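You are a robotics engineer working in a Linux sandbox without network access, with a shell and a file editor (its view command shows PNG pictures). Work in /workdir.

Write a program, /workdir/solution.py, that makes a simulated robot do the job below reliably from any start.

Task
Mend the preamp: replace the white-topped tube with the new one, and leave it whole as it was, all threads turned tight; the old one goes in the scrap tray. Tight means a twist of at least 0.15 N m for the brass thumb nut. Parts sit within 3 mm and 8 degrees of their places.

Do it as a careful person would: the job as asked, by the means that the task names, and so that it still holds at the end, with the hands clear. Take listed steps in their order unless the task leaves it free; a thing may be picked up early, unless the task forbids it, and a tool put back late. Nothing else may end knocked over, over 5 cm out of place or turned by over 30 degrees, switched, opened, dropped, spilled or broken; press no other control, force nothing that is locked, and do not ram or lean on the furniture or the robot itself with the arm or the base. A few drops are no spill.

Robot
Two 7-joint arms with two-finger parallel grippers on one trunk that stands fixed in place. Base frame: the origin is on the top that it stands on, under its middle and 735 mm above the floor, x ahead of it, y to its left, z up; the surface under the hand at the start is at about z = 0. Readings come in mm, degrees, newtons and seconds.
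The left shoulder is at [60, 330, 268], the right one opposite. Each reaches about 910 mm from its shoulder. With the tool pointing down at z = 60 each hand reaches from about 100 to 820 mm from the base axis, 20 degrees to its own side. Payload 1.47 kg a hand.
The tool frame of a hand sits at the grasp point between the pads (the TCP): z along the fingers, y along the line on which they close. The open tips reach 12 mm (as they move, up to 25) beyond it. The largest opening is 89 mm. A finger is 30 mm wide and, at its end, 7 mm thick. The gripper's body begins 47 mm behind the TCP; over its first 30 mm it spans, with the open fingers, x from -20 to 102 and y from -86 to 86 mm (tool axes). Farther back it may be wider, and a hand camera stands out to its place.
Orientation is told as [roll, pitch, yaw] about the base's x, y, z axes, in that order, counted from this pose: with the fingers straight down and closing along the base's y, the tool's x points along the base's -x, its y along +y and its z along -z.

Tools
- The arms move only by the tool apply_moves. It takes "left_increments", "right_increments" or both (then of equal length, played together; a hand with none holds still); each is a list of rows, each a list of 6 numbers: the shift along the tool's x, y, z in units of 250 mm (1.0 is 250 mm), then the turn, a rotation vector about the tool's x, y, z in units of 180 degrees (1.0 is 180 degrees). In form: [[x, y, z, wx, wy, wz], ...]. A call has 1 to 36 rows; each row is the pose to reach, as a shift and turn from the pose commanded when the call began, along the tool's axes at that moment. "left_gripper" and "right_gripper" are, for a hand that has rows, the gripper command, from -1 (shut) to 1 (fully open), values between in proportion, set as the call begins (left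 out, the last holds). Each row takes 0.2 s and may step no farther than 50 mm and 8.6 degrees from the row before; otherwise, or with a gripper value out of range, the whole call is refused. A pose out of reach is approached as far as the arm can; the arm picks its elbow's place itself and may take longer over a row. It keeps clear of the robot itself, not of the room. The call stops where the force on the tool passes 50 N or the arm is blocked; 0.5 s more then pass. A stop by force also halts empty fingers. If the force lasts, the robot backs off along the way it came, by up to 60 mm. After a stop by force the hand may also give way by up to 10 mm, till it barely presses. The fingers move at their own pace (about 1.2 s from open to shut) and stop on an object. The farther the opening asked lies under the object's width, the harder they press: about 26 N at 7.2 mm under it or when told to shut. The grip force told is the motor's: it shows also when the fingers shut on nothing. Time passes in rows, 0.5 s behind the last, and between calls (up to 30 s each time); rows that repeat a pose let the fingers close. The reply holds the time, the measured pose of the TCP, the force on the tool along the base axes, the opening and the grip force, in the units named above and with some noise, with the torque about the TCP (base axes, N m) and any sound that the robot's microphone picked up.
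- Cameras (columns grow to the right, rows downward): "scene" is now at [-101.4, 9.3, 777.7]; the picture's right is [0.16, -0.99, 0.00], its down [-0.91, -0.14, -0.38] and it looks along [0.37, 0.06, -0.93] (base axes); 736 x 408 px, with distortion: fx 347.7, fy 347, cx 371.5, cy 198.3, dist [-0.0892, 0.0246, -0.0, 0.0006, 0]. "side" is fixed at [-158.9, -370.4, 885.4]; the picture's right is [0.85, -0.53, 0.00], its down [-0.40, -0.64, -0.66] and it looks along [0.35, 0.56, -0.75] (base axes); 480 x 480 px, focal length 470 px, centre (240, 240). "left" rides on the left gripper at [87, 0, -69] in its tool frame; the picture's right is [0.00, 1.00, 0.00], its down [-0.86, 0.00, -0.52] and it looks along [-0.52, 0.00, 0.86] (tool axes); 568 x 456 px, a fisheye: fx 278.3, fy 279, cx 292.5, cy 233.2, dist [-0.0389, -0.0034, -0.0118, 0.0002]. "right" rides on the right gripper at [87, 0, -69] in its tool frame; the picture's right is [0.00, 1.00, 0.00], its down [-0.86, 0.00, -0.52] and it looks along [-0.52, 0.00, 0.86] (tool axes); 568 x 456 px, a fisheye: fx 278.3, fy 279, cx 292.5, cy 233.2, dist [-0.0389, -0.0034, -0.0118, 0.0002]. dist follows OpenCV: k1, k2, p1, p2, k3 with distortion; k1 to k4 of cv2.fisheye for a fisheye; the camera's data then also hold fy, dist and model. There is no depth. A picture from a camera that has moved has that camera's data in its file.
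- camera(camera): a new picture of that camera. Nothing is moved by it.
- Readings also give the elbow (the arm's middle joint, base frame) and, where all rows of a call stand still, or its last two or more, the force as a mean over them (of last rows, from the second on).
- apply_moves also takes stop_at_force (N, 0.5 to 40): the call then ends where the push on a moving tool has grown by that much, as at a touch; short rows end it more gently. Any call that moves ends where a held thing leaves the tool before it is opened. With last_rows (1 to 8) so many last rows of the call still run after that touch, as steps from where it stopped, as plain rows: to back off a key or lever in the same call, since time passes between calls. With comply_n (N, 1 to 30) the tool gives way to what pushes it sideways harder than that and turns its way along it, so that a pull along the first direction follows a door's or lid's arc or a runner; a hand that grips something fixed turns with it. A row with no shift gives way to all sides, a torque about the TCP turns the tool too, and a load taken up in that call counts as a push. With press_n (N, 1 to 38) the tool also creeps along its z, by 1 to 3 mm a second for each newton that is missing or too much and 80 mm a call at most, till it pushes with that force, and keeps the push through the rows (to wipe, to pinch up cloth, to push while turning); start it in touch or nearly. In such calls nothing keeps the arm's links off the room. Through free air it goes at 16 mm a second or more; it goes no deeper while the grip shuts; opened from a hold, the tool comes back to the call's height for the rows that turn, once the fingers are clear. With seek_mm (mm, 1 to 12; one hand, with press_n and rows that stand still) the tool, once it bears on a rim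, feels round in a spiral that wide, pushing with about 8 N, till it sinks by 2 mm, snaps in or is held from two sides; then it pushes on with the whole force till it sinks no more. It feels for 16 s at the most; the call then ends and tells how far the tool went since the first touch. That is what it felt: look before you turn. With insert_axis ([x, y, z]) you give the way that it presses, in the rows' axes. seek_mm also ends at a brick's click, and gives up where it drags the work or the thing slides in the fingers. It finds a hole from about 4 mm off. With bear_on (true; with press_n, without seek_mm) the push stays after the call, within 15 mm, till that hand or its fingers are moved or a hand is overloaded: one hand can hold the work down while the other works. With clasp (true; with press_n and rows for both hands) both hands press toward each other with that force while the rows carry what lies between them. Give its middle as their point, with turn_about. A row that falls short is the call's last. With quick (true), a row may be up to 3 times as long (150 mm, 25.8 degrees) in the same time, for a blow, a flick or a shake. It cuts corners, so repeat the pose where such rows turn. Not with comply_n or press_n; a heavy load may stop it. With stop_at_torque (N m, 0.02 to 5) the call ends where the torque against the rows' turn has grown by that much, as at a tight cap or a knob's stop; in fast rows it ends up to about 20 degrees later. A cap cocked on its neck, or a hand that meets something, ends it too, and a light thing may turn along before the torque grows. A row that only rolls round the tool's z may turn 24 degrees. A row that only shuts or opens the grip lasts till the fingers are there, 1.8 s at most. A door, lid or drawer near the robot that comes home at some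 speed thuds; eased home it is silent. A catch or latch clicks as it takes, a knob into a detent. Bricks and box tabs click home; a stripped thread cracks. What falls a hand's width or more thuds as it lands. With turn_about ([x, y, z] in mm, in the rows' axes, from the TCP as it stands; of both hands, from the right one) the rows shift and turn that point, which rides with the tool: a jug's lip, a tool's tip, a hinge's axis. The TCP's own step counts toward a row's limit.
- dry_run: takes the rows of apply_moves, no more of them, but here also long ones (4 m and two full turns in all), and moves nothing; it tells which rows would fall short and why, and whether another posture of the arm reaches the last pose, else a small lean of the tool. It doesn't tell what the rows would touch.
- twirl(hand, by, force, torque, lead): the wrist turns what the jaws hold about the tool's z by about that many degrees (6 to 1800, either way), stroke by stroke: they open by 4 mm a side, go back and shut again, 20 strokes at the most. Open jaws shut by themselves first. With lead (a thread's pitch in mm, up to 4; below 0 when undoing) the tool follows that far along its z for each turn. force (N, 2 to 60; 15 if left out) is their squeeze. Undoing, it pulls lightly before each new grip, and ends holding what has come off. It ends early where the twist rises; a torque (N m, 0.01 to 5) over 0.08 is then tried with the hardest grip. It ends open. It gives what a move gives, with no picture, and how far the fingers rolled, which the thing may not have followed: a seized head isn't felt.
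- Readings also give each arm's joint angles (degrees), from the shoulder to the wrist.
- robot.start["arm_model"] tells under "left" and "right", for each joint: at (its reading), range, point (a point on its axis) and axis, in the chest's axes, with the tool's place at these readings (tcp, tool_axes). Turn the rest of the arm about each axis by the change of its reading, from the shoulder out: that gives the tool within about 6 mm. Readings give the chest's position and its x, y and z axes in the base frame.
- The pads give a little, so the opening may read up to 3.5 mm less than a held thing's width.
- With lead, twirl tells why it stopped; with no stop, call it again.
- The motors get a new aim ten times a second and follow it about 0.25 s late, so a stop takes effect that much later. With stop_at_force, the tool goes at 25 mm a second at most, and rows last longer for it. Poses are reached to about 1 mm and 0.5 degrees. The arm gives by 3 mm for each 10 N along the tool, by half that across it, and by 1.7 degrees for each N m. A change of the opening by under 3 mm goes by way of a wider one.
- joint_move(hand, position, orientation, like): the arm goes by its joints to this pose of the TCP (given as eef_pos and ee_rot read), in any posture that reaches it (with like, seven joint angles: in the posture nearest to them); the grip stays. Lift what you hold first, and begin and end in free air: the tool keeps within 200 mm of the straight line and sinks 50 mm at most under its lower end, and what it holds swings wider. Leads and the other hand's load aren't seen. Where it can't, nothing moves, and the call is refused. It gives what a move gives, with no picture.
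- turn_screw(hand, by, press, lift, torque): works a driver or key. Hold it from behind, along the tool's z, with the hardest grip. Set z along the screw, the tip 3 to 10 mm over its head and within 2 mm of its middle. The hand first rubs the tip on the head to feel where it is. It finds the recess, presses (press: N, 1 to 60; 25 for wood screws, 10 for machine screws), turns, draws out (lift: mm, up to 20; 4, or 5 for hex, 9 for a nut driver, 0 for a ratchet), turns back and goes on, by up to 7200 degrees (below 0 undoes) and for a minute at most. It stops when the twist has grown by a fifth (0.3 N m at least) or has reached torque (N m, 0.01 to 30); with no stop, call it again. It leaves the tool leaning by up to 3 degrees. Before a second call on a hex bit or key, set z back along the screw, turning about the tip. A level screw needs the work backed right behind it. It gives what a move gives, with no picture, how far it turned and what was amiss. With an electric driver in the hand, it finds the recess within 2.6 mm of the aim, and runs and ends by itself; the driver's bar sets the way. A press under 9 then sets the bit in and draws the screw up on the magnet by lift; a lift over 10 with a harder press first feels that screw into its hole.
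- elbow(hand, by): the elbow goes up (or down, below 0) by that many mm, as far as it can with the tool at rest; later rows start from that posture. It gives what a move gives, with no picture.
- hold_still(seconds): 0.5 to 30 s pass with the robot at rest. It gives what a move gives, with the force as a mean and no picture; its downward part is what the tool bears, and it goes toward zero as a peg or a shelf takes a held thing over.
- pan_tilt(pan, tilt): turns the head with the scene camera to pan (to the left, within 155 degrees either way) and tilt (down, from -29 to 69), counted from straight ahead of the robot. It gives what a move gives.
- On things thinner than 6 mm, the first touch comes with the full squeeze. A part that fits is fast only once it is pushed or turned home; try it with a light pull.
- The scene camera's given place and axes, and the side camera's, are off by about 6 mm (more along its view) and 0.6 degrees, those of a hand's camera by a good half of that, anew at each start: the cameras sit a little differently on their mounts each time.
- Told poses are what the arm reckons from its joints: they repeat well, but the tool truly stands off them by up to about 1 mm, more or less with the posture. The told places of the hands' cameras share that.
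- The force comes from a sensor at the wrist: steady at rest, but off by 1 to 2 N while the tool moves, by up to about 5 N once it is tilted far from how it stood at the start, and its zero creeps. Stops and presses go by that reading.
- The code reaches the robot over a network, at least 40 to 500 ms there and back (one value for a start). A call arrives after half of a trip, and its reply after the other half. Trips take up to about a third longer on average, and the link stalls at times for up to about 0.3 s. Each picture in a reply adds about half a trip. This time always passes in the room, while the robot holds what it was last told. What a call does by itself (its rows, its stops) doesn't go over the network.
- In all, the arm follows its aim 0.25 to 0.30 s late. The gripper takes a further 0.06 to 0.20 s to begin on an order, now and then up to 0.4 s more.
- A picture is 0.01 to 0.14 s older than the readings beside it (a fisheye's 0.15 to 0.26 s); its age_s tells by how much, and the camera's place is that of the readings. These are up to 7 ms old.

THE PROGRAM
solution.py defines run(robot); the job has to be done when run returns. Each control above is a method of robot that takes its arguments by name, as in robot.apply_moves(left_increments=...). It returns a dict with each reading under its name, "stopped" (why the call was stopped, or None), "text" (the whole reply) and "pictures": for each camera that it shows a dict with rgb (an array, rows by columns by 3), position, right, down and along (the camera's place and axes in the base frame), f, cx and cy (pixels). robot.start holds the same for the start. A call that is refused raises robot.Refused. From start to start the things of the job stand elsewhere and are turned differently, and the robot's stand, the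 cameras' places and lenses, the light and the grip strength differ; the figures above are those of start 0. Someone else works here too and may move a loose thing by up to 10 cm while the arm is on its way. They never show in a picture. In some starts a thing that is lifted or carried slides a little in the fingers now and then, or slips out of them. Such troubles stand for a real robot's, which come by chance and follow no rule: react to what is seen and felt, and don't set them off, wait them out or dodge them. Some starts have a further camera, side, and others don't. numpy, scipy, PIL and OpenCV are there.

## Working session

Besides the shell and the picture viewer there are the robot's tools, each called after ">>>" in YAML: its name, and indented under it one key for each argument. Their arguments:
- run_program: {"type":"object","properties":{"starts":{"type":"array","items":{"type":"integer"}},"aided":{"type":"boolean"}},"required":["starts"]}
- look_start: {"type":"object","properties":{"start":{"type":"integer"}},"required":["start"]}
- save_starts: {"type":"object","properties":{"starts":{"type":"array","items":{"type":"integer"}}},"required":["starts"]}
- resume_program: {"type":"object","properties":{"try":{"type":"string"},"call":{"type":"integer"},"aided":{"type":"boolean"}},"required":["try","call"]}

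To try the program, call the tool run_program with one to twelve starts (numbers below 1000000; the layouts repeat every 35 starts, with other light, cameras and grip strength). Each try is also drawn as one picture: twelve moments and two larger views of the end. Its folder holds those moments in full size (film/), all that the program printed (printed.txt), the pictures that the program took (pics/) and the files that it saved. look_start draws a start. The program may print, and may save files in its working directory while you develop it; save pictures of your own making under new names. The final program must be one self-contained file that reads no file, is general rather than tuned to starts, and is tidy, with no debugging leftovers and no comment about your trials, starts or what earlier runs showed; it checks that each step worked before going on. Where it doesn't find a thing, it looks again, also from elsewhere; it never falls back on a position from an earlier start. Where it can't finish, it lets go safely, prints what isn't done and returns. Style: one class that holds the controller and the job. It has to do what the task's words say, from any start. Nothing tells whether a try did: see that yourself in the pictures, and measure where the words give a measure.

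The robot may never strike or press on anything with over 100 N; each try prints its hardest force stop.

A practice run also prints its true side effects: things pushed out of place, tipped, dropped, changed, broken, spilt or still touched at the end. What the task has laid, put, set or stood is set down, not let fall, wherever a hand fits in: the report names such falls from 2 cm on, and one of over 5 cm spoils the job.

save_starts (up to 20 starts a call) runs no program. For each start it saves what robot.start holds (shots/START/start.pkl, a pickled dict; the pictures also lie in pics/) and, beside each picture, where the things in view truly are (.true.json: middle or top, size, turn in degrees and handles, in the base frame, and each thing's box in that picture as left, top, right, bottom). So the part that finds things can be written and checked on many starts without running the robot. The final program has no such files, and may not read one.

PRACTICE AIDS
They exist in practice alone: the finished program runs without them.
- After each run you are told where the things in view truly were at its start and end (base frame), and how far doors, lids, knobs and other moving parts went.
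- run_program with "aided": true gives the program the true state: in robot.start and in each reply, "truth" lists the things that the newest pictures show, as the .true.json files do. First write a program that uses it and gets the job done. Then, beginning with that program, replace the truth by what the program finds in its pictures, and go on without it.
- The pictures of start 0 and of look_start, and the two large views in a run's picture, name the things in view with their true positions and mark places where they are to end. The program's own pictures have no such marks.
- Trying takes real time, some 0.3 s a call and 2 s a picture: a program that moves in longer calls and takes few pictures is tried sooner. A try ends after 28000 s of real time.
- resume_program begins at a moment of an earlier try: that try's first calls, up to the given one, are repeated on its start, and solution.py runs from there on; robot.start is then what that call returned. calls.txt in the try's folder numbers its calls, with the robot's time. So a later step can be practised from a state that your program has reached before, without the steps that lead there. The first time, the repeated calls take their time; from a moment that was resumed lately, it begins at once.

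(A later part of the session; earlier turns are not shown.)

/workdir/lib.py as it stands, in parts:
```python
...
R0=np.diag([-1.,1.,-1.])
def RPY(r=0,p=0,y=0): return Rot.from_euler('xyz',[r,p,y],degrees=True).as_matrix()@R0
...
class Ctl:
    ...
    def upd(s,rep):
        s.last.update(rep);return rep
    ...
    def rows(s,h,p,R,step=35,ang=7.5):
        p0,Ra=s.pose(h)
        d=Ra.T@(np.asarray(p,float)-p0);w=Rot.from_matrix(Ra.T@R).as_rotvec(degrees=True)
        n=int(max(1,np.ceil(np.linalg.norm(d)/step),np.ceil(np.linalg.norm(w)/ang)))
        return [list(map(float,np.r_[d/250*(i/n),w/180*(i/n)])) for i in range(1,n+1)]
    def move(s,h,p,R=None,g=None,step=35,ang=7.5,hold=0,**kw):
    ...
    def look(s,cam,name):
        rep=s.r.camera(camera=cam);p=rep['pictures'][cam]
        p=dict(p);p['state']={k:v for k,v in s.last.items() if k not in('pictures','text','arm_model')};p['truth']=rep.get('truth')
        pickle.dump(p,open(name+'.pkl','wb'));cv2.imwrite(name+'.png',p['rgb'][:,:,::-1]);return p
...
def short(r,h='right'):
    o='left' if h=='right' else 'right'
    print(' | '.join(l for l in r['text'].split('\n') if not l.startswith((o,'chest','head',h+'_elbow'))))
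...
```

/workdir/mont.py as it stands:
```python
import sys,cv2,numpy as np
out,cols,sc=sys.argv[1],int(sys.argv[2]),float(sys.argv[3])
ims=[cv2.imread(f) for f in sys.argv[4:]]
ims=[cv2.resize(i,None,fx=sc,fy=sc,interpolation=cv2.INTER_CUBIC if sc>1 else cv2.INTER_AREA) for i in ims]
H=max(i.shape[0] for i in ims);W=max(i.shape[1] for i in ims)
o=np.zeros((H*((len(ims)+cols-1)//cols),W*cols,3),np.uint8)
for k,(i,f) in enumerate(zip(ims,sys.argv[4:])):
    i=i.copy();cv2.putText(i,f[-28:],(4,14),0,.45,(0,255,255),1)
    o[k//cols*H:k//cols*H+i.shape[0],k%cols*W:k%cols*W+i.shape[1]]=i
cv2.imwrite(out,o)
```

>>> resume_program:
  try: "005_start0"
  call: 28
  aided: true

```text
start 0: the program ran to its end; ended at 289 s after 30 calls; force stops 0; side effects: preamp cage is still touched; picture: runs/006_start0/film.png
truly, at the start (base frame, mm): tube cage middle [195.0, 150.0, 81.0], turned -90.0 degrees; tube middle [195.0, 176.0, 77.0], turned -90.0 degrees; tube middle [87.0, 220.0, 37.0], turned 159.0 degrees; brass thumb nut middle [195.0, 218.0, 129.0], turned -90.0 degrees; brass thumb nut middle [195.0, 82.0, 129.0], turned -90.0 degrees; white-topped tube middle [195.0, 124.0, 77.0], turned -90.0 degrees; scrap tray top [229.0, -220.0, 4.0], turned -89.0 degrees; teal band t-shirt middle [405.0, 572.0, 36.0], its own corners (two of the hem, then the upper outer ends) [[326.0, 572.0, 2.0], [398.0, 583.0, 2.0], [452.0, 479.0, 1.0], [350.0, 655.0, 1.0]], the middle of its top edge [487.0, 559.0, 5.0], 19% lying open; preamp leaflet middle [511.0, 132.0, 133.0], turned -94.0 degrees; tube preamp middle [219.0, 150.0, 72.0], turned -90.0 degrees; preamp board middle [225.0, 150.0, 12.0], turned -90.0 degrees
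truly, at the end (base frame, mm): tube cage middle [194.0, 148.0, 81.0], turned -89.0 degrees; tube middle [87.0, 220.0, 37.0], turned 159.0 degrees; brass thumb nut middle [194.0, 216.0, 129.0], turned -89.0 degrees; brass thumb nut middle [291.0, -50.0, 16.0], turned -53.0 degrees; white-topped tube middle [195.0, 122.0, 77.0], turned -89.0 degrees; scrap tray top [229.0, -220.0, 4.0], turned -89.0 degrees; tube preamp middle [218.0, 148.0, 72.0], turned -89.0 degrees; preamp board middle [225.0, 150.0, 12.0], turned -90.0 degrees; preamp leaflet middle [511.0, 132.0, 133.0], turned -94.0 degrees; teal band t-shirt middle [405.0, 572.0, 36.0], its own corners (two of the hem, then the upper outer ends) [[326.0, 572.0, 2.0], [398.0, 583.0, 2.0], [452.0, 479.0, 1.0], [350.0, 655.0, 1.0]], the middle of its top edge [487.0, 559.0, 5.0], 19% lying open; scrap tray middle [229.0, -220.0, 14.0], turned -89.0 degrees
 shut, and hold nothing
   TRUTH [('brass thumb nut', [195.0, 218.0, 129.0], -90.0, 0), ('brass thumb nut', [291.0, -50.0, 16.0], -53.0, 0)]
move right [201.3 203.8 206.5] -> [201.3, 203.8, 176.5] [-0.1, -0.1, 58.6] F [0.3, 0.2, -0.1] w 0.0 20.9 stop None t 255.3
   TRUTH [('brass thumb nut', [195.0, 218.0, 129.0], -90.0, 0), ('brass thumb nut', [291.0, -50.0, 16.0], -53.0, 0)]
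move right [290   0 190] -> [289.9, -0.5, 189.6] [0.2, -0.2, 40.4] F [0.0, 0.1, 0.0] w 0.0 20.5 stop None t 257.8
move right [290   0  45] -> [289.6, -0.1, 44.5] [-0.1, 0.6, 39.9] F [0.0, 0.0, 0.1] w 0.0 20.9 stop None t 259.9
move right [290   0  28] -> [290.4, -0.4, 33.1] [0.1, -0.1, 39.9] F [-0.3, 0.0, 0.6] w 0.0 20.6 stop stopped in row 9 (right hand): the force on the tool changed by as much as was asked; the commanded pose now lies on the row's line, as far along as the tool got t 262.7
   TRUTH [('brass thumb nut', [195.0, 218.0, 129.0], -90.0, 0), ('brass thumb nut', [291.0, -50.0, 15.0], -53.0, 0)]
move right [290.4  -0.4  33.1] -> [290.4, -0.4, 33.1] [0.1, -0.1, 39.9] F [-0.2, -0.4, 0.0] w 40.0 0.0 stop None t 265.3
move right [290.4  -0.4 183.1] -> [289.6, -0.5, 183.4] [0.1, -0.3, 39.9] F [0.1, -0.1, 0.1] w 40.0 0.0 stop None t 267.4
   TRUTH [('brass thumb nut', [195.0, 218.0, 129.0], -90.0, 0), ('brass thumb nut', [291.0, -50.0, 16.0], -53.0, 0)]
move right [260 150 190] -> [260.5, 150.4, 189.8] [-0.4, 0.1, -0.2] F [-0.1, -0.1, 0.1] w 88.8 0.1 stop None t 269.7
move right [195 150 180] -> [195.1, 149.7, 179.0] [0.0, -0.3, 90.1] F [0.2, 0.4, 0.1] w 74.7 0.1 stop None t 274.6
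move right [195 150 122] -> [194.7, 150.2, 122.4] [-0.1, 0.2, 90.1] F [0.1, 0.4, 0.1] w 74.7 0.1 stop None t 279.1
move right [194.7 150.2 122.4] -> [194.5, 150.2, 122.6] [0.0, 0.2, 90.1] F [-0.5, 1.5, -0.1] w 55.9 25.3 stop None t 282.2
move right [194.7 150.2 142.4] -> [194.5, 150.1, 122.6] [0.0, 0.2, 90.1] F [-0.1, -0.8, 1.6] w 55.9 25.3 stop stopped in row 5 (right hand): the force on the tool changed by as much as was asked; the commanded pose now lies on the row's line, as far along as the tool got t 285.0
   TRUTH [('tube cage', [195.0, 150.0, 81.0], -90.0, 0)]
move right [194.7 150.2 237.4] -> [193.7, 148.1, 122.6] [-0.1, 0.4, 90.6] F [-1.0, -6.3, 2.0] w 55.9 25.9 stop stopped in row 3 (right hand): the force on the tool changed by as much as was asked; the commanded pose now lies on the row's line, as far along as the tool got t 286.6
   TRUTH [('tube cage', [194.0, 148.0, 81.0], -89.0, 0)]
```

```bash
cd /workdir; cut -c1-500 runs/006_start0/printed.txt | head -18; cat runs/006_start0/calls.txt | tail -32
```

```text
move right [290 -50 190] -> [290.4, -50.7, 190.5] [0.2, -0.1, 40.3] F [0.1, -0.2, -0.5] w 24.8 26.0 stop None t 234.2
move right [290 -50  45] -> [289.7, -49.5, 44.9] [-0.2, 0.2, 39.8] F [0.0, -0.1, -0.3] w 24.8 25.7 stop None t 236.3
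move right [290 -50  28] -> [290.3, -50.4, 36.2] [-0.2, 0.2, 39.7] F [0.0, 0.1, 0.4] w 24.8 26.2 stop stopped in row 7 (right hand): the force on the tool changed by as much as was asked; the commanded pose now lies on the row's line, as far along as the tool got t 238.7
   TRUTH [('brass thumb nut', [195.0, 218.0, 129.0], -90.0, 0), ('brass thumb nut', [291.0, -50.0, 16.0], -53.0, 1)]
move right [290.3 -50.4  36.2] -> [290.3, -50.3, 36.2] [-0.2, 0.2, 39.7] F [0.0, 0.1, 0.1] w 40.0 0.0 stop None t 241.0
move right [290.3 -50.4  76.2] -> [289.9, -50.3, 76.4] [-0.2, 0.0, 40.2] F [0.0, -0.3, -0.1] w 40.0 0.1 stop None t 242.4
   TRUTH [('brass thumb nut', [195.0, 218.0, 129.0], -90.0, 0), ('brass thumb nut', [291.0, -50.0, 16.0], -53.0, 0)]
move right [290 -50 190] -> [290.2, -50.3, 189.6] [-0.2, 0.0, 39.7] F [0.0, -0.4, 0.1] w 40.0 0.1 stop None t 245.2
move right [195 218 190] -> [203.7, 196.4, 190.1] [0.2, 0.3, 58.1] F [-0.2, -0.2, -0.4] w 40.0 0.1 stop None t 248.1
move right [195 218 150] -> [201.3, 203.9, 176.4] [-0.1, -0.1, 58.6] F [0.1, 0.4, 0.1] w 40.0 0.1 stop None t 250.9
time: 254.1 | right_eef_pos: [201.3, 203.8, 176.5] | right_ee_rot: [-0.1, -0.1, 58.6] | right_force: [0.3, 0.2, 0.1] | right_mean force: [0.2, 0.28, 0.02] | right_moment: [-0.01, 0.05, 0.0] | right_grip_width: 0.0 | right_grasp_force: 20.7 | right_joint angles: [48.9, 20.6, 30.0, 102.0, -11.8, 60.4, -155.4] | fingers rolled: 0.0 | strokes: 0 | stopped: the jaws are shut, and hold nothing
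   TRUTH [('brass thumb nut', [195.0, 218.0, 129.0], -90.0, 0), ('brass thumb nut', [291.0, -50.0, 16.0], -53.0, 0)]
move right [201.3 203.8 206.5] -> [201.3, 203.8, 176.5] [-0.1, -0.1, 58.6] F [0.3, 0.2, -0.1] w 0.0 20.9 stop None t 255.3
   TRUTH [('brass thumb nut', [195.0, 218.0, 129.0], -90.0, 0), ('brass thumb nut', [291.0, -50.0, 16.0], -53.0, 0)]
move right [290   0 190] -> [289.9, -0.5, 189.6] [0.2, -0.2, 40.4] F [0.0, 0.1, 0.0] w 0.0 20.5 stop None t 257.8
move right [290   0  45] -> [289.6, -0.1, 44.5] [-0.1, 0.6, 39.9] F [0.0, 0.0, 0.1] w 0.0 20.9 stop None t 259.9
move right [290   0  28] -> [290.4, -0.4, 33.1] [0.1, -0.1, 39.9] F [-0.3, 0.0, 0.6] w 0.0 20.6 stop stopped in row 9 (right hand): the force on the tool changed by as much as was asked; the commanded pose now lies on the row's line, as far along as the tool got t 262.7
   TRUTH [('brass thumb nut', [195.0, 218.0, 129.0], -90.0, 0), ('brass thumb nut', [291.0, -50.0, 15.0], -53.0, 0)]
27 229.9 s apply_moves
28 230.4 s camera
29 232.1 s hold_still
30 234.2 s apply_moves
31 236.3 s apply_moves
32 238.7 s apply_moves
33 241.0 s apply_moves
34 242.4 s apply_moves
35 243.0 s camera
36 245.2 s apply_moves
37 248.1 s apply_moves
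38 248.6 s camera
39 250.9 s apply_moves
40 254.1 s twirl
41 255.3 s apply_moves
42 257.8 s apply_moves
43 259.9 s apply_moves
44 262.7 s apply_moves
45 265.3 s apply_moves
46 267.4 s apply_moves
47 269.7 s apply_moves
48 270.2 s camera
49 274.6 s apply_moves
50 275.1 s camera
51 279.1 s apply_moves
52 282.2 s apply_moves
53 282.7 s camera
54 285.0 s apply_moves
55 286.6 s apply_moves
56 287.1 s camera
57 287.9 s camera
58 288.7 s camera
```

View /workdir/runs/006_start0/film.png

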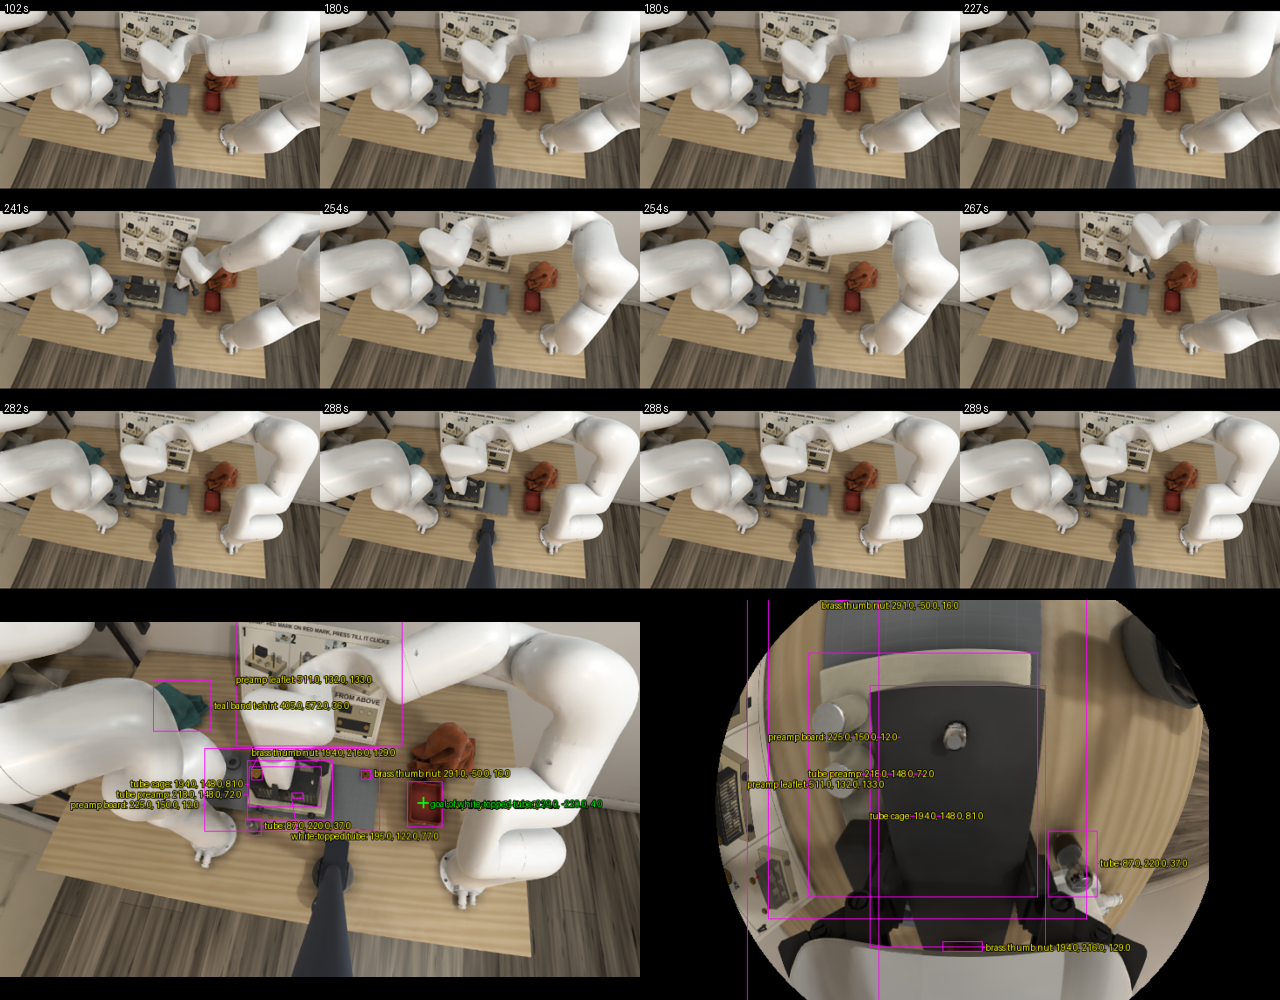

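```bash
cd /workdir; cat >> lib.py <<'E'
def fk(model,q,chest=np.array([0,0,268.])):
    R=np.eye(3);t=np.zeros(3);pts=[]
    for a,p,ax,qq in zip(model['at'],model['point'],model['axis'],q):
        p=np.array(p);pts.append(R@p+t+chest)
        r=Rot.from_rotvec(np.array(ax)*np.radians(qq-a)).as_matrix()
        t=t+R@(p-r@p);R=R@r
    return R@np.array(model['tcp'])+t+chest,R@np.array(model['tool_axes']).T,np.array(pts)
def rpy(R): return Rot.from_matrix(R@R0).as_euler('xyz',degrees=True)
def longrows(c,h,p,R):
    return c.rows(h,p,R,step=4000,ang=60)
E
python3 -c "
from lib import *
np.set_printoptions(precision=1,suppress=True)
d=pickle.load(open('shots/0/start.pkl','rb'));m=d['arm_model']
for q in [[0]*7,[0,0,0,90,0,90,0],[-90,0,0,90,0,90,0],[-90,0,0,90,0,90,90],[-110,0,0,60,0,60,0]]:
  for h in ['left','right']:
    p,R,pts=fk(m[h],q);print(h,q,p,rpy(R),pts[3])
for s in range(35):
  d=pickle.load(open(f'shots/{s}/start.pkl','rb'));print(s,d['left_joint angles'],d['right_joint angles'],d['left_ee_rot'],d['right_ee_rot'])
"
python3 mont.py v/a.png 3 1.1 shots/{2,6,10,18,24,29}/pics/000_left.png
```

```text
left [0, 0, 0, 0, 0, 0, 0] [ -41.1  329.9 1150.2] [180.  -0.  -0.] [112.5 330.  561. ]
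right [0, 0, 0, 0, 0, 0, 0] [ -40.8 -330.  1150.4] [-180.    0.   -0.] [ 112.5 -330.   561. ]
left [0, 0, 0, 90, 0, 90, 0] [531.  329.9 391.7] [ -0.   0. 180.] [112.5 330.  561. ]
right [0, 0, 0, 90, 0, 90, 0] [ 530.9 -330.   391.7] [  0.  -0. 180.] [ 112.5 -330.   561. ]
left [-90, 0, 0, 90, 0, 90, 0] [ 60.1 801.  391.7] [ -0.   0. -90.] [ 60.  382.5 561. ]
right [-90, 0, 0, 90, 0, 90, 0] [  60.  -800.9  391.7] [ 0. -0. 90.] [  60.  -382.5  561. ]
left [-90, 0, 0, 90, 0, 90, 90] [ 60.  801.1 391.7] [ 0.  0. -0.] [ 60.  382.5 561. ]
right [-90, 0, 0, 90, 0, 90, 90] [  60.  -801.   391.7] [ 0.  0. -0.] [  60.  -382.5  561. ]
left [-110, 0, 0, 60, 0, 60, 0] [-132.1  858.3  741.8] [ -0.  60. -70.] [ 42.  379.4 561. ]
right [-110, 0, 0, 60, 0, 60, 0] [-132.2 -858.2  741.7] [ 0. 60. 70.] [  42.  -379.4  561. ]
0 [-57.2, -27.2, 21.4, 114.1, 9.5, 91.2, 142.2] [50.7, -2.1, 4.7, 88.5, 0.1, 93.7, -124.4] [0.2, -0.1, -0.1] [-0.1, -0.1, -0.1]
1 [-36.4, -31.4, 18.8, 127.9, 9.8, 82.2, 158.5] [36.2, 13.4, 7.2, 80.7, -1.7, 86.0, -136.7] [0.0, -0.1, -0.1] [0.0, 0.0, 0.0]
2 [-47.6, -28.6, 17.5, 115.6, 8.3, 91.9, 148.1] [33.8, 11.2, 8.2, 83.6, -1.6, 85.2, -138.0] [0.0, 0.0, -0.1] [0.0, 0.0, -0.1]
3 [-63.2, -13.8, 29.6, 97.6, 6.8, 94.3, 146.1] [47.5, 7.8, 4.2, 92.0, -0.6, 80.2, -128.3] [0.0, 0.0, 0.0] [0.0, 0.0, 0.1]
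4 [-42.3, -27.6, 14.7, 121.2, 6.9, 85.7, 150.3] [52.0, -0.5, 5.1, 90.2, 0.1, 90.4, -122.9] [-0.1, 0.0, 0.0] [0.0, 0.0, 0.0]
5 [-60.4, -17.0, 34.7, 114.2, 9.7, 80.0, 151.5] [47.0, 8.5, 4.3, 82.7, -0.6, 88.8, -128.7] [0.0, 0.0, 0.1] [0.0, 0.0, 0.0]
6 [-49.9, -37.1, 17.4, 126.8, 10.4, 89.0, 143.9] [49.8, -2.0, 5.7, 88.5, 0.2, 93.5, -124.5] [0.0, 0.0, 0.0] [0.0, 0.0, 0.0]
7 [-51.6, -23.2, 14.7, 119.6, 5.9, 82.9, 141.3] [28.9, 9.7, 12.1, 82.8, -2.0, 87.6, -139.1] [-0.1, -0.1, 0.1] [0.0, 0.0, -0.1]
8 [-50.6, -27.2, 12.6, 112.2, 5.7, 94.4, 141.1] [46.5, 8.5, 5.3, 84.9, -0.8, 86.5, -128.2] [0.0, 0.0, 0.0] [0.0, -0.1, 0.0]
9 [-39.8, -22.9, 19.5, 122.7, 7.6, 79.1, 156.8] [45.8, 6.7, 4.7, 87.6, -0.5, 85.8, -129.5] [0.0, 0.0, 0.0] [0.0, 0.0, 0.0]
10 [-56.3, -22.7, 20.6, 107.3, 7.8, 94.1, 143.3] [40.6, -0.7, 4.5, 92.2, 0.1, 88.6, -135.0] [0.0, 0.1, -0.1] [0.0, 0.1, 0.0]
11 [-48.4, -40.2, 13.4, 120.7, 8.6, 98.6, 143.1] [42.5, 5.4, 7.5, 94.1, -0.7, 80.6, -129.8] [0.0, 0.1, -0.1] [0.0, 0.1, -0.1]
12 [-45.8, -32.5, 20.1, 113.5, 10.9, 97.1, 153.2] [49.6, -5.6, 4.5, 97.3, 0.3, 88.2, -125.9] [-0.1, -0.2, 0.4] [0.0, -0.1, -0.1]
13 [-79.1, -17.9, 48.8, 109.0, 13.5, 83.1, 146.6] [30.6, 9.4, 10.4, 88.2, -1.7, 82.6, -138.9] [0.0, 0.0, 0.0] [0.0, 0.0, 0.0]
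14 [-62.2, -28.9, 31.3, 124.3, 14.6, 81.2, 143.4] [46.3, 5.9, 4.1, 95.2, -0.4, 78.8, -129.5] [0.1, 0.0, -0.2] [0.0, 0.0, 0.0]
15 [-54.9, -23.3, 18.5, 120.1, 7.3, 82.1, 141.2] [50.5, -2.5, 4.8, 90.5, 0.1, 92.0, -124.4] [0.0, 0.0, 0.0] [-0.1, 0.0, -0.3]
16 [-52.6, -31.7, 16.0, 117.4, 8.4, 93.2, 141.6] [39.1, 1.6, 6.6, 85.1, -0.2, 93.3, -134.2] [0.0, 0.0, 0.0] [0.0, 0.1, -0.1]
17 [-52.7, -38.7, 23.9, 121.5, 14.7, 94.6, 147.5] [28.9, 9.9, 12.3, 82.5, -2.1, 87.9, -139.0] [0.0, 0.0, -0.1] [0.0, 0.0, 0.0]
18 [-53.2, -24.4, 14.5, 122.1, 6.0, 81.7, 139.2] [30.7, 9.6, 10.5, 88.2, -1.8, 82.4, -138.7] [0.0, 0.0, 0.0] [0.0, 0.0, 0.0]
19 [-38.4, -23.2, 3.2, 121.3, 1.3, 81.8, 144.4] [46.1, 6.7, 4.4, 88.2, -0.5, 85.1, -129.5] [0.0, 0.0, 0.0] [0.0, 0.0, 0.0]
20 [-36.8, -24.3, 6.5, 120.8, 2.7, 83.3, 148.8] [45.5, 6.4, 5.1, 90.8, -0.6, 82.8, -129.3] [0.0, 0.0, 0.0] [0.1, 0.0, -0.1]
21 [-42.1, -40.8, 20.9, 131.2, 13.5, 87.9, 153.5] [46.4, 7.0, 4.7, 90.9, -0.5, 82.2, -128.9] [-0.1, 0.0, 0.0] [0.0, 0.1, 0.0]
22 [-59.0, -34.1, 30.0, 116.5, 16.3, 93.9, 147.6] [45.8, 9.7, 6.4, 80.1, -1.1, 90.3, -127.9] [-0.1, 0.2, -0.1] [0.0, 0.0, 0.0]
23 [-36.8, -22.3, 3.6, 122.7, 1.4, 79.5, 146.3] [50.8, -3.9, 4.5, 97.2, 0.3, 86.7, -124.7] [0.0, -0.1, 0.0] [0.0, 0.0, 0.0]
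24 [-55.6, -29.9, 26.0, 124.9, 12.8, 82.7, 145.7] [49.1, -5.1, 5.0, 95.7, 0.4, 89.3, -125.8] [-0.1, 0.1, 0.0] [0.0, 0.0, -0.1]
25 [-47.2, -21.7, 12.7, 112.6, 4.7, 88.6, 144.5] [38.9, 3.6, 7.7, 80.1, -0.5, 96.4, -133.4] [0.0, 0.0, -0.1] [0.0, 0.0, 0.0]
26 [-64.5, -19.3, 31.3, 115.1, 10.0, 81.7, 143.8] [46.7, 9.9, 5.5, 79.8, -0.9, 90.3, -127.8] [0.0, 0.0, -0.1] [0.0, 0.0, -0.1]
27 [-52.1, -21.4, 12.0, 116.8, 4.4, 84.2, 138.7] [47.0, 7.6, 4.2, 87.8, -0.5, 84.7, -128.8] [0.0, 0.0, 0.0] [0.0, 0.0, 0.0]
28 [-73.2, -22.1, 40.0, 118.0, 14.2, 79.5, 142.1] [43.9, 3.1, 4.4, 94.2, -0.3, 82.7, -131.7] [0.0, 0.0, 0.0] [0.0, 0.0, -0.1]
29 [-52.0, -35.2, 13.9, 114.8, 8.1, 99.6, 140.7] [51.9, -1.1, 4.8, 90.7, 0.1, 90.4, -123.3] [0.0, 0.0, -0.1] [0.0, 0.0, 0.1]
30 [-45.4, -31.7, 16.3, 125.5, 8.5, 85.2, 147.9] [49.7, -2.8, 5.6, 91.5, 0.3, 91.2, -124.7] [0.0, 0.0, 0.0] [0.0, 0.0, 0.0]
31 [-39.3, -28.3, 10.7, 118.5, 5.0, 89.4, 150.0] [45.8, 5.7, 4.2, 91.3, -0.4, 83.0, -130.0] [0.1, 0.1, 0.0] [0.0, 0.0, 0.0]
32 [-58.3, -24.5, 18.8, 119.3, 7.8, 84.1, 138.1] [51.6, -1.2, 4.3, 87.1, 0.1, 94.1, -124.1] [0.0, 0.0, -0.1] [0.0, 0.0, -0.1]
33 [-47.5, -45.9, 12.7, 119.9, 9.4, 105.1, 143.8] [48.0, -4.2, 6.9, 96.3, 0.6, 87.7, -125.2] [0.0, 0.0, -0.1] [0.2, 0.0, 0.0]
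34 [-51.6, -36.0, 19.6, 115.5, 11.5, 98.7, 146.2] [45.7, 6.3, 4.9, 94.7, -0.5, 79.0, -129.2] [0.0, -0.1, 0.0] [0.0, 0.1, -0.1]
```

View /workdir/v/a.png

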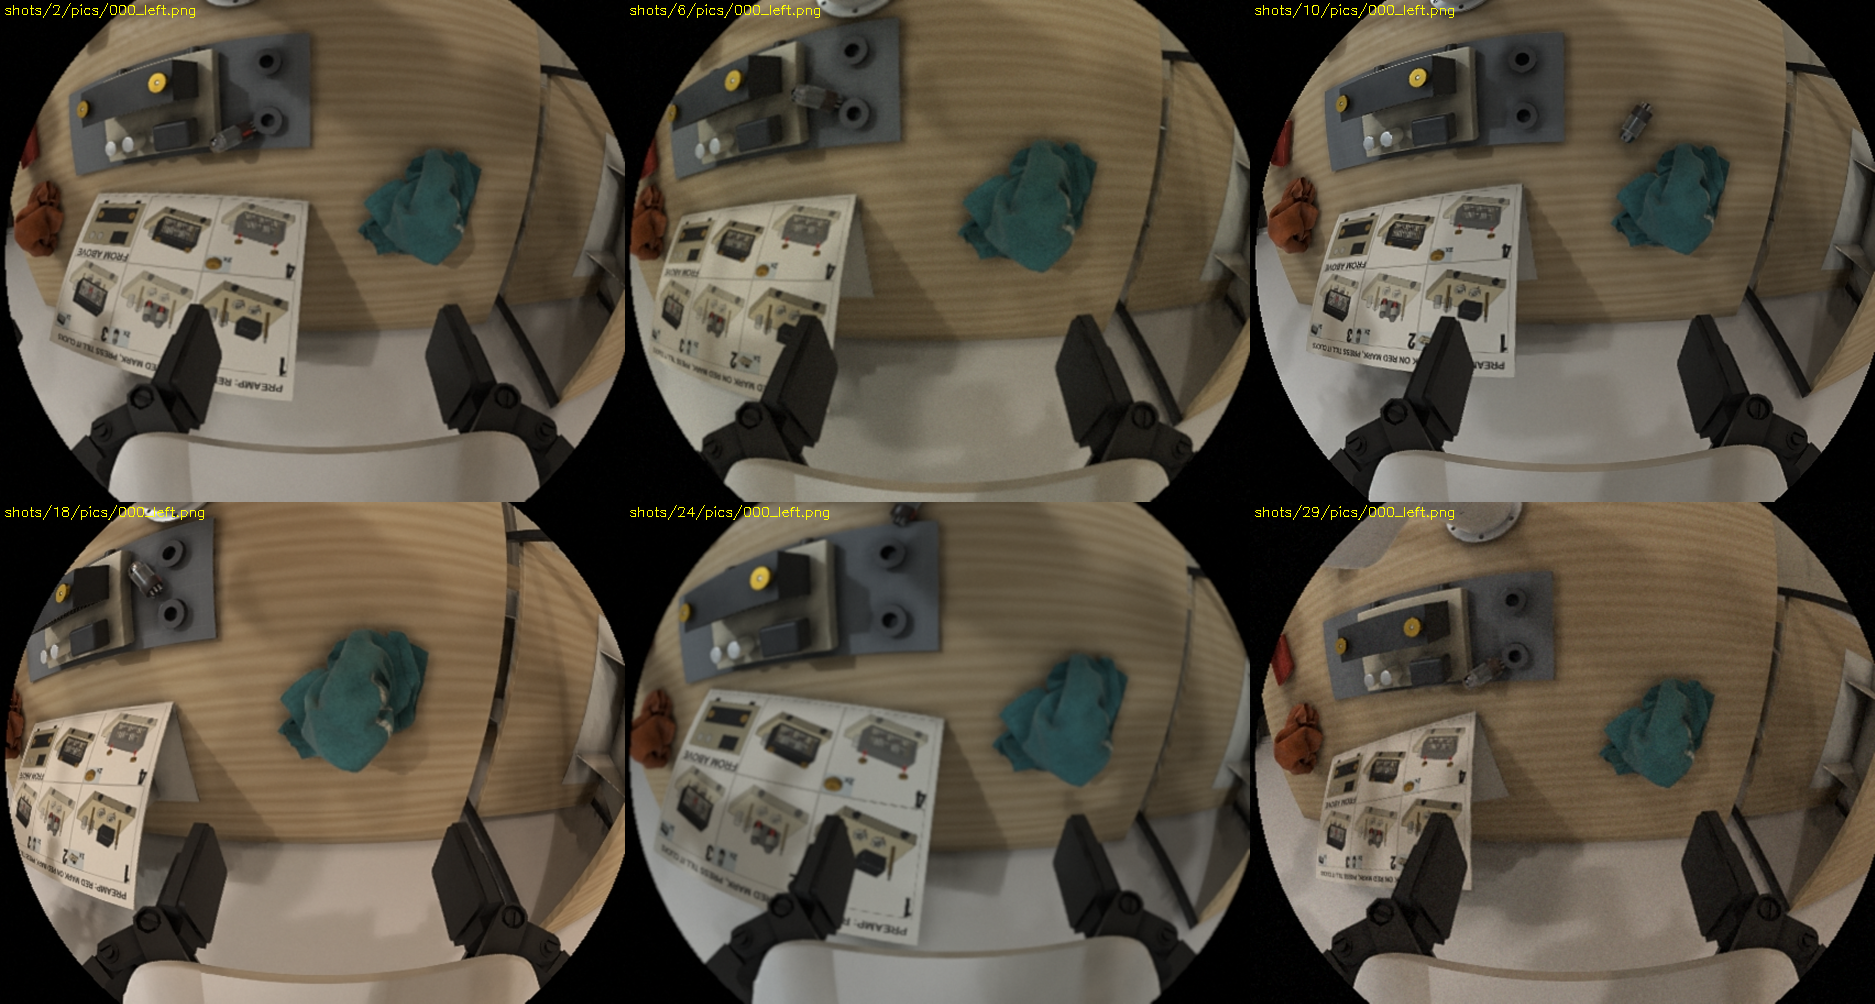

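```bash
cd /workdir; cat > solution.py <<'E'
import sys,os
sys.path.insert(0,'/workdir')
from lib import *
np.set_printoptions(precision=1,suppress=True)
def run(robot):
    c=Ctl(robot)
    m=robot.start['arm_model']
    c.move('right',[250,50,250],RPY(0,0,0))
    def test():
        for p in [[195,218,149],[245,268,149],[245,318,149],[87,220,80],[134,228,80],[193,337,90],[95,142,80]]:
            o=''
            for yaw in [-40,0,45,90,135,180,225]:
                rows=c.rows('right',[250,50,250],RPY(0,0,yaw/2),4000,200)+c.rows('right',[250,50,250],RPY(0,0,yaw),4000,400)
                rows=rows+c.rows('right',[p[0],p[1],250],RPY(0,0,yaw),4000,400)+c.rows('right',p,RPY(0,0,yaw),4000,400)
                if yaw>180:
                    for r in rows[1:]: r[5]=-yaw/180
                t=robot.dry_run(right_increments=rows)['text']
                o+=f' {yaw}:'+('ok' if 'short' not in t else t[t.find('('):t.find('degrees')].replace('the arm would meet','')+')')
            print(p,o)
    test()
    for q in [[-90,-30,0,140,0,70,0],[-135,-30,0,140,0,70,0]]:
        p,R,_=fk(m['left'],q);print(q,p,rpy(R))
        r=c.upd(robot.joint_move(hand='left',position=list(map(float,p)),orientation=list(map(float,rpy(R))),like=q));short(r,'left')
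        c.look('scene','s%d'%-q[0])
        test()
E
```

```text
(no output)
```

>>> run_program:
  starts: [0]

```text
start 0: the program ran to its end; ended at 88 s after 152 calls; force stops 0; side effects: none; picture: runs/007_start0/film.png
truly, at the start (base frame, mm): tube cage middle [195.0, 150.0, 81.0], turned -90.0 degrees; tube middle [195.0, 176.0, 77.0], turned -90.0 degrees; tube middle [87.0, 220.0, 37.0], turned 159.0 degrees; brass thumb nut middle [195.0, 218.0, 129.0], turned -90.0 degrees; brass thumb nut middle [195.0, 82.0, 129.0], turned -90.0 degrees; white-topped tube middle [195.0, 124.0, 77.0], turned -90.0 degrees; scrap tray top [229.0, -220.0, 4.0], turned -89.0 degrees; teal band t-shirt middle [405.0, 572.0, 36.0], its own corners (two of the hem, then the upper outer ends) [[326.0, 572.0, 2.0], [398.0, 583.0, 2.0], [452.0, 479.0, 1.0], [350.0, 655.0, 1.0]], the middle of its top edge [487.0, 559.0, 5.0], 19% lying open; preamp leaflet middle [511.0, 132.0, 133.0], turned -94.0 degrees; tube preamp middle [219.0, 150.0, 72.0], turned -90.0 degrees; preamp board middle [225.0, 150.0, 12.0], turned -90.0 degrees
truly, at the end (base frame, mm): tube cage middle [195.0, 150.0, 81.0], turned -90.0 degrees; tube middle [195.0, 176.0, 77.0], turned -90.0 degrees; tube middle [87.0, 220.0, 37.0], turned 159.0 degrees; brass thumb nut middle [195.0, 218.0, 129.0], turned -90.0 degrees; brass thumb nut middle [195.0, 82.0, 129.0], turned -90.0 degrees; white-topped tube middle [195.0, 124.0, 77.0], turned -90.0 degrees; scrap tray top [229.0, -220.0, 4.0], turned -89.0 degrees; tube preamp middle [219.0, 150.0, 72.0], turned -90.0 degrees; preamp board middle [225.0, 150.0, 12.0], turned -90.0 degrees; preamp leaflet middle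 [511.0, 132.0, 133.0], turned -94.0 degrees; scrap tray middle [229.0, -220.0, 14.0], turned -89.0 degrees; orange band t-shirt middle [395.0, -272.0, 36.0], its own corners (two of the hem, then the upper outer ends) [[474.0, -273.0, 2.0], [402.0, -283.0, 2.0], [348.0, -180.0, 1.0], [450.0, -355.0, 1.0]], the middle of its top edge [313.0, -259.0, 5.0], 19% lying open
(row 2: joint 1, 7 at its end (1 is at the shoulder); short by 1.0 mm and 112.0 )
[245, 318, 149]  -40:(row 3:  the other arm; short by 131.0 mm and 0.0 ) 0:(row 3:  the other arm; short by 94.0 mm and 0.0 ) 45:(row 3:  the other arm; short by 96.0 mm and 0.0 ) 90:(row 3: joint 1, 7 at its end (1 is at the shoulder); short by 183.0 mm and 0.0 ) 135:(row 2: joint 1, 7 at its end (1 is at the shoulder); short by 1.0 mm and 23.0 ) 180:(row 3:  the other arm; short by 98.0 mm and 0.0 ) 225:(row 2: joint 1, 7 at its end (1 is at the shoulder); short by 1.0 mm and 112.0 )
[87, 220, 80]  -40:(row 3:  the other arm; short by 97.0 mm and 0.0 ) 0:(row 3:  the other arm; short by 85.0 mm and 0.0 ) 45:(row 3:  the other arm; short by 85.0 mm and 0.0 ) 90:(row 3: joint 1, 7 at its end (1 is at the shoulder); short by 113.0 mm and 0.0 ) 135:(row 2: joint 1, 7 at its end (1 is at the shoulder); short by 1.0 mm and 23.0 ) 180:(row 3:  the other arm; short by 85.0 mm and 0.0 ) 225:(row 2: joint 1, 7 at its end (1 is at the shoulder); short by 1.0 mm and 112.0 )
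[134, 228, 80]  -40:(row 3:  the other arm; short by 88.0 mm and 0.0 ) 0:(row 3:  the other arm; short by 65.0 mm and 0.0 ) 45:(row 3:  the other arm; short by 65.0 mm and 0.0 ) 90:(row 3: joint 1, 7 at its end (1 is at the shoulder); short by 107.0 mm and 0.0 ) 135:(row 2: joint 1, 7 at its end (1 is at the shoulder); short by 1.0 mm and 23.0 ) 180:(row 3:  the other arm; short by 65.0 mm and 0.0 ) 225:(row 2: joint 1, 7 at its end (1 is at the shoulder); short by 1.0 mm and 112.0 )
[193, 337, 90]  -40:(row 3:  the other arm; short by 157.0 mm and 0.0 ) 0:(row 3:  the other arm; short by 146.0 mm and 0.0 ) 45:(row 3:  the other arm; short by 146.0 mm and 0.0 ) 90:(row 3: joint 1, 7 at its end (1 is at the shoulder); short by 205.0 mm and 0.0 ) 135:(row 2: joint 1, 7 at its end (1 is at the shoulder); short by 1.0 mm and 23.0 ) 180:(row 3:  the other arm; short by 146.0 mm and 0.0 ) 225:(row 2: joint 1, 7 at its end (1 is at the shoulder); short by 1.0 mm and 112.0 )
[95, 142, 80]  -40:(row 3:  the other arm; short by 24.0 mm and 0.0 ) 0:(row 3:  the other arm; short by 24.0 mm and 0.0 ) 45:(row 3:  the other arm; short by 24.0 mm and 0.0 ) 90:(row 3:  the other arm; short by 25.0 mm and 0.0 ) 135:(row 2: joint 1, 7 at its end (1 is at the shoulder); short by 1.0 mm and 23.0 ) 180:(row 3:  the other arm; short by 24.0 mm and 0.0 ) 225:(row 2: joint 1, 7 at its end (1 is at the shoulder); short by 1.0 mm and 112.0 )
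```

```bash
cd /workdir; sed -e 's/joint 1, 7 at its end (1 is at the shoulder)/J17/g; s/ the other arm/OA/g; s/short by //g; s/ and 0.0 //g;s/row /r/g' runs/007_start0/printed.txt | cut -c1-330; python3 mont.py v/a.png 2 1.2 runs/007_start0/s*5.png runs/007_start0/s90.png
```

```text
move right [250  50 250] -> [249.8, 49.7, 250.3] [-0.1, -0.1, -0.1] F [0.0, 0.7, -0.2] w 88.8 0.0 stop None t 2.0
[195, 218, 149]  -40:(r3: OA; 81.0 mm) 0:(r3: OA; 44.0 mm) 45:(r3: OA; 65.0 mm) 90:(r3: J17; 85.0 mm) 135:(r2: J17; 1.0 mm and 23.0 ) 180:(r3: OA; 17.0 mm) 225:(r2: J17; 1.0 mm and 112.0 )
[245, 268, 149]  -40:(r3: OA; 101.0 mm) 0:(r3: OA; 66.0 mm) 45:ok 90:(r3: J17; 132.0 mm) 135:(r2: J17; 1.0 mm and 23.0 ) 180:ok 225:(r2: J17; 1.0 mm and 112.0 )
[245, 318, 149]  -40:(r3: OA; 149.0 mm) 0:(r3: OA; 115.0 mm) 45:(r3: OA; 24.0 mm) 90:(r3: J17; 183.0 mm) 135:(r2: J17; 1.0 mm and 23.0 ) 180:ok 225:(r2: J17; 1.0 mm and 112.0 )
[87, 220, 80]  -40:(r3: OA; 146.0 mm) 0:(r3: OA; 115.0 mm) 45:(r3: OA; 118.0 mm) 90:(r3: J17; 113.0 mm) 135:(r2: J17; 1.0 mm and 23.0 ) 180:(r3: OA; 115.0 mm) 225:(r2: J17; 1.0 mm and 112.0 )
[134, 228, 80]  -40:(r3: OA; 123.0 mm) 0:(r3: OA; 84.0 mm) 45:(r3: OA; 100.0 mm) 90:(r3: J17; 107.0 mm) 135:(r2: J17; 1.0 mm and 23.0 ) 180:(r3: OA; 84.0 mm) 225:(r2: J17; 1.0 mm and 112.0 )
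[193, 337, 90]  -40:(r3: OA; 192.0 mm) 0:(r3: OA; 157.0 mm) 45:(r3: OA; 172.0 mm) 90:(r3: J17; 205.0 mm) 135:(r2: J17; 1.0 mm and 23.0 ) 180:(r3: OA; 125.0 mm) 225:(r2: J17; 1.0 mm and 112.0 )
[95, 142, 80]  -40:(r3: OA; 70.0 mm) 0:(r3: OA; 37.0 mm) 45:(r3: OA; 10.0 mm) 90:(r3: OA; 24.0 mm) 135:(r2: J17; 1.0 mm and 23.0 ) 180:(r3: OA; 38.0 mm) 225:(r2: J17; 1.0 mm and 112.0 )
[-90, -30, 0, 140, 0, 70, 0] [ 60.1 653.4 256.9] [ -0.   0. -90.]
time: 31.8 | left_eef_pos: [59.5, 653.3, 256.3] | left_ee_rot: [-0.2, -0.2, -90.1] | left_force: [0.2, -0.3, -0.5] | left_moment: [0.05, 0.03, 0.0] | left_grip_width: 88.8 | left_grasp_force: 0.0 | left_joint angles: [-87.1, -29.8, -2.5, 139.9, -1.5, 70.1, 1.2]
[195, 218, 149]  -40:(r3: OA; 93.0 mm) 0:(r3: OA; 32.0 mm) 45:(r3: OA; 64.0 mm) 90:(r3: J17; 85.0 mm) 135:(r2: J17; 1.0 mm and 23.0 ) 180:(r3: OA; 29.0 mm) 225:(r2: J17; 1.0 mm and 112.0 )
[245, 268, 149]  -40:(r3: OA; 117.0 mm) 0:(r3: OA; 76.0 mm) 45:(r3: OA; 66.0 mm) 90:(r3: J17; 132.0 mm) 135:(r2: J17; 1.0 mm and 23.0 ) 180:(r3: OA; 8.0 mm) 225:(r2: J17; 1.0 mm and 112.0 )
[245, 318, 149]  -40:(r3: OA; 166.0 mm) 0:(r3: OA; 126.0 mm) 45:(r3: OA; 115.0 mm) 90:(r3: J17; 183.0 mm) 135:(r2: J17; 1.0 mm and 23.0 ) 180:(r3: OA; 57.0 mm) 225:(r2: J17; 1.0 mm and 112.0 )
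[87, 220, 80]  -40:(r3: OA; 131.0 mm) 0:(r3: OA; 113.0 mm) 45:(r3: OA; 103.0 mm) 90:(r3: J17; 113.0 mm) 135:(r2: J17; 1.0 mm and 23.0 ) 180:(r3: OA; 113.0 mm) 225:(r2: J17; 1.0 mm and 112.0 )
[134, 228, 80]  -40:(r3: OA; 125.0 mm) 0:(r3: OA; 82.0 mm) 45:(r3: OA; 101.0 mm) 90:(r3: J17; 107.0 mm) 135:(r2: J17; 1.0 mm and 23.0 ) 180:(r3: OA; 82.0 mm) 225:(r2: J17; 1.0 mm and 112.0 )
[193, 337, 90]  -40:(r3: OA; 206.0 mm) 0:(r3: OA; 151.0 mm) 45:(r3: OA; 171.0 mm) 90:(r3: J17; 205.0 mm) 135:(r2: J17; 1.0 mm and 23.0 ) 180:(r3: OA; 137.0 mm) 225:(r2: J17; 1.0 mm and 112.0 )
[95, 142, 80]  -40:(r3: OA; 34.0 mm) 0:(r3: OA; 39.0 mm) 45:(r3: OA; 34.0 mm) 90:(r3: OA; 34.0 mm) 135:(r2: J17; 1.0 mm and 23.0 ) 180:(r3: OA; 39.0 mm) 225:(r2: J17; 1.0 mm and 112.0 )
[-135, -30, 0, 140, 0, 70, 0] [-168.6  558.8  256.9] [ -0.   0. -45.]
time: 60.2 | left_eef_pos: [-169.0, 558.1, 257.2] | left_ee_rot: [0.3, 0.1, -44.9] | left_force: [0.1, 0.4, -0.2] | left_moment: [-0.07, 0.03, 0.0] | left_grip_width: 88.8 | left_grasp_force: 0.0 | left_joint angles: [-131.1, -30.2, -3.5, 140.1, -1.6, 70.0, 1.5]
[195, 218, 149]  -40:(r3: OA; 43.0 mm) 0:(r3: OA; 35.0 mm) 45:(r3: OA; 35.0 mm) 90:(r3: J17; 85.0 mm) 135:(r2: J17; 1.0 mm and 23.0 ) 180:(r3: OA; 36.0 mm) 225:(r2: J17; 1.0 mm and 112.0 )
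[245, 268, 149]  -40:(r3: OA; 80.0 mm) 0:(r3: OA; 44.0 mm) 45:(r3: OA; 48.0 mm) 90:(r3: J17; 132.0 mm) 135:(r2: J17; 1.0 mm and 23.0 ) 180:(r3: OA; 49.0 mm) 225:(r2: J17; 1.0 mm and 112.0 )
[245, 318, 149]  -40:(r3: OA; 131.0 mm) 0:(r3: OA; 94.0 mm) 45:(r3: OA; 96.0 mm) 90:(r3: J17; 183.0 mm) 135:(r2: J17; 1.0 mm and 23.0 ) 180:(r3: OA; 98.0 mm) 225:(r2: J17; 1.0 mm and 112.0 )
[87, 220, 80]  -40:(r3: OA; 97.0 mm) 0:(r3: OA; 85.0 mm) 45:(r3: OA; 85.0 mm) 90:(r3: J17; 113.0 mm) 135:(r2: J17; 1.0 mm and 23.0 ) 180:(r3: OA; 85.0 mm) 225:(r2: J17; 1.0 mm and 112.0 )
[134, 228, 80]  -40:(r3: OA; 88.0 mm) 0:(r3: OA; 65.0 mm) 45:(r3: OA; 65.0 mm) 90:(r3: J17; 107.0 mm) 135:(r2: J17; 1.0 mm and 23.0 ) 180:(r3: OA; 65.0 mm) 225:(r2: J17; 1.0 mm and 112.0 )
[193, 337, 90]  -40:(r3: OA; 157.0 mm) 0:(r3: OA; 146.0 mm) 45:(r3: OA; 146.0 mm) 90:(r3: J17; 205.0 mm) 135:(r2: J17; 1.0 mm and 23.0 ) 180:(r3: OA; 146.0 mm) 225:(r2: J17; 1.0 mm and 112.0 )
[95, 142, 80]  -40:(r3: OA; 24.0 mm) 0:(r3: OA; 24.0 mm) 45:(r3: OA; 24.0 mm) 90:(r3: OA; 25.0 mm) 135:(r2: J17; 1.0 mm and 23.0 ) 180:(r3: OA; 24.0 mm) 225:(r2: J17; 1.0 mm and 112.0 )
```

View /workdir/v/a.png

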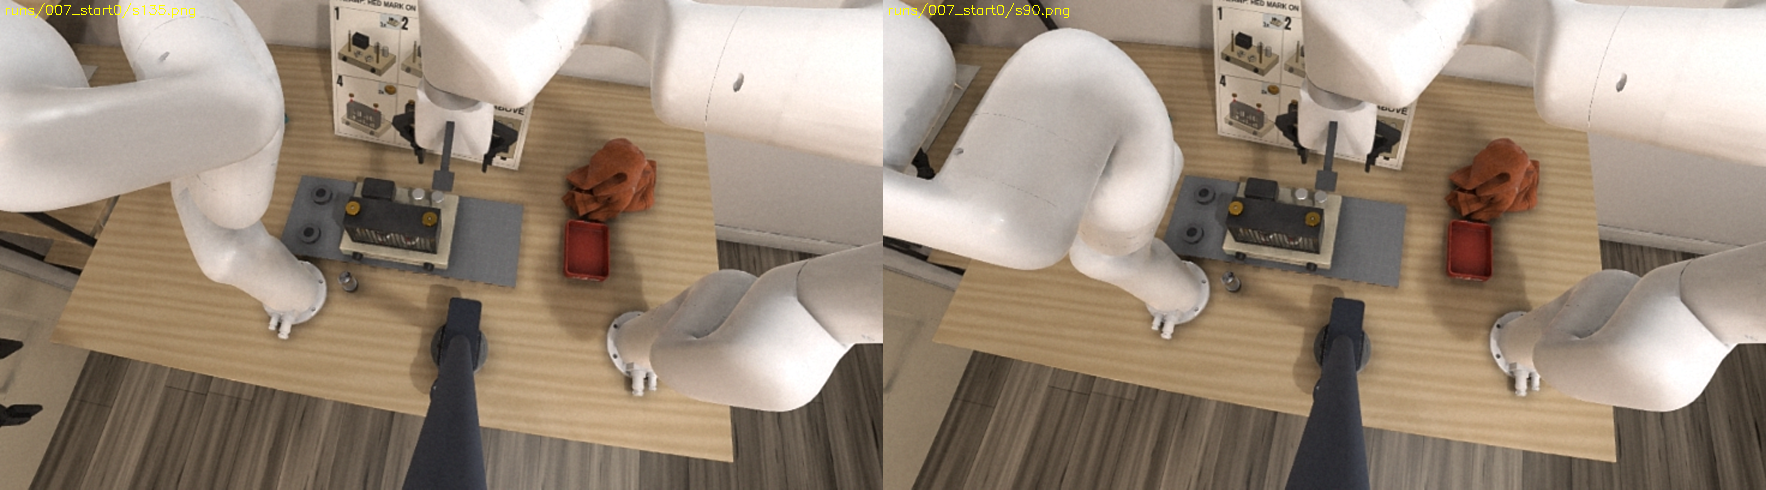

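```bash
cd /workdir; cat > solution.py <<'E'
import sys,os
sys.path.insert(0,'/workdir')
from lib import *
np.set_printoptions(precision=1,suppress=True)
def run(robot):
    c=Ctl(robot)
    m=robot.start['arm_model']
    c.move('right',[250,50,250],RPY(0,0,0))
    for k,(pan,tilt) in enumerate([(70,45),(130,40),(70,0),(-80,35)]):
        robot.pan_tilt(pan=pan,tilt=tilt);c.look('scene',f'r{k}')
    robot.pan_tilt(pan=30,tilt=65)
    def test():
        for p in [[195,218,149],[245,268,149],[245,318,149],[87,220,80],[134,228,80],[193,337,90],[95,142,80]]:
            o=''
            for yaw in [-50,0,45,90,-90,-140,-180]:
                rows=c.rows('right',[250,50,250],RPY(0,0,yaw/2),4000,200)+c.rows('right',[250,50,250],RPY(0,0,yaw*.999),4000,400)
                rows=rows+c.rows('right',[p[0],p[1],250],RPY(0,0,yaw*.999),4000,400)+c.rows('right',p,RPY(0,0,yaw*.999),4000,400)
                t=robot.dry_run(right_increments=rows)['text']
                o+=f' {yaw}:'+('ok' if 'short' not in t else t[t.find('('):t.find('degrees')].replace('the arm would meet','')+')')
            print(p,o)
    for q in [[-100,15,0,135,0,30,0],[-140,15,0,135,0,30,0]]:
        p,R,_=fk(m['left'],q);print(q,p,rpy(R))
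        r=c.upd(robot.joint_move(hand='left',position=list(map(float,p)),orientation=list(map(float,rpy(R))),like=q));short(r,'left')
        c.look('scene','s%d'%-q[0])
        test()
E
python3 -c "
from lib import *
np.set_printoptions(precision=1,suppress=True)
d=pickle.load(open('shots/0/start.pkl','rb'));m=d['arm_model']
for q in [[-100,15,0,135,0,30,0],[-140,15,0,135,0,30,0]]:
  for h in ['left']:
    p,R,pts=fk(m[h],q);print(h,q,p,rpy(R),pts[3])
"
```

```text
left [-100, 15, 0, 135, 0, 30, 0] [-16.4 764.3  32.8] [ -0.   0. -80.] [ 38.  454.6 537.4]
left [-140, 15, 0, 135, 0, 30, 0] [-277.7  613.6   32.8] [ -0.   0. -40.] [-37.  411.4 537.4]
```

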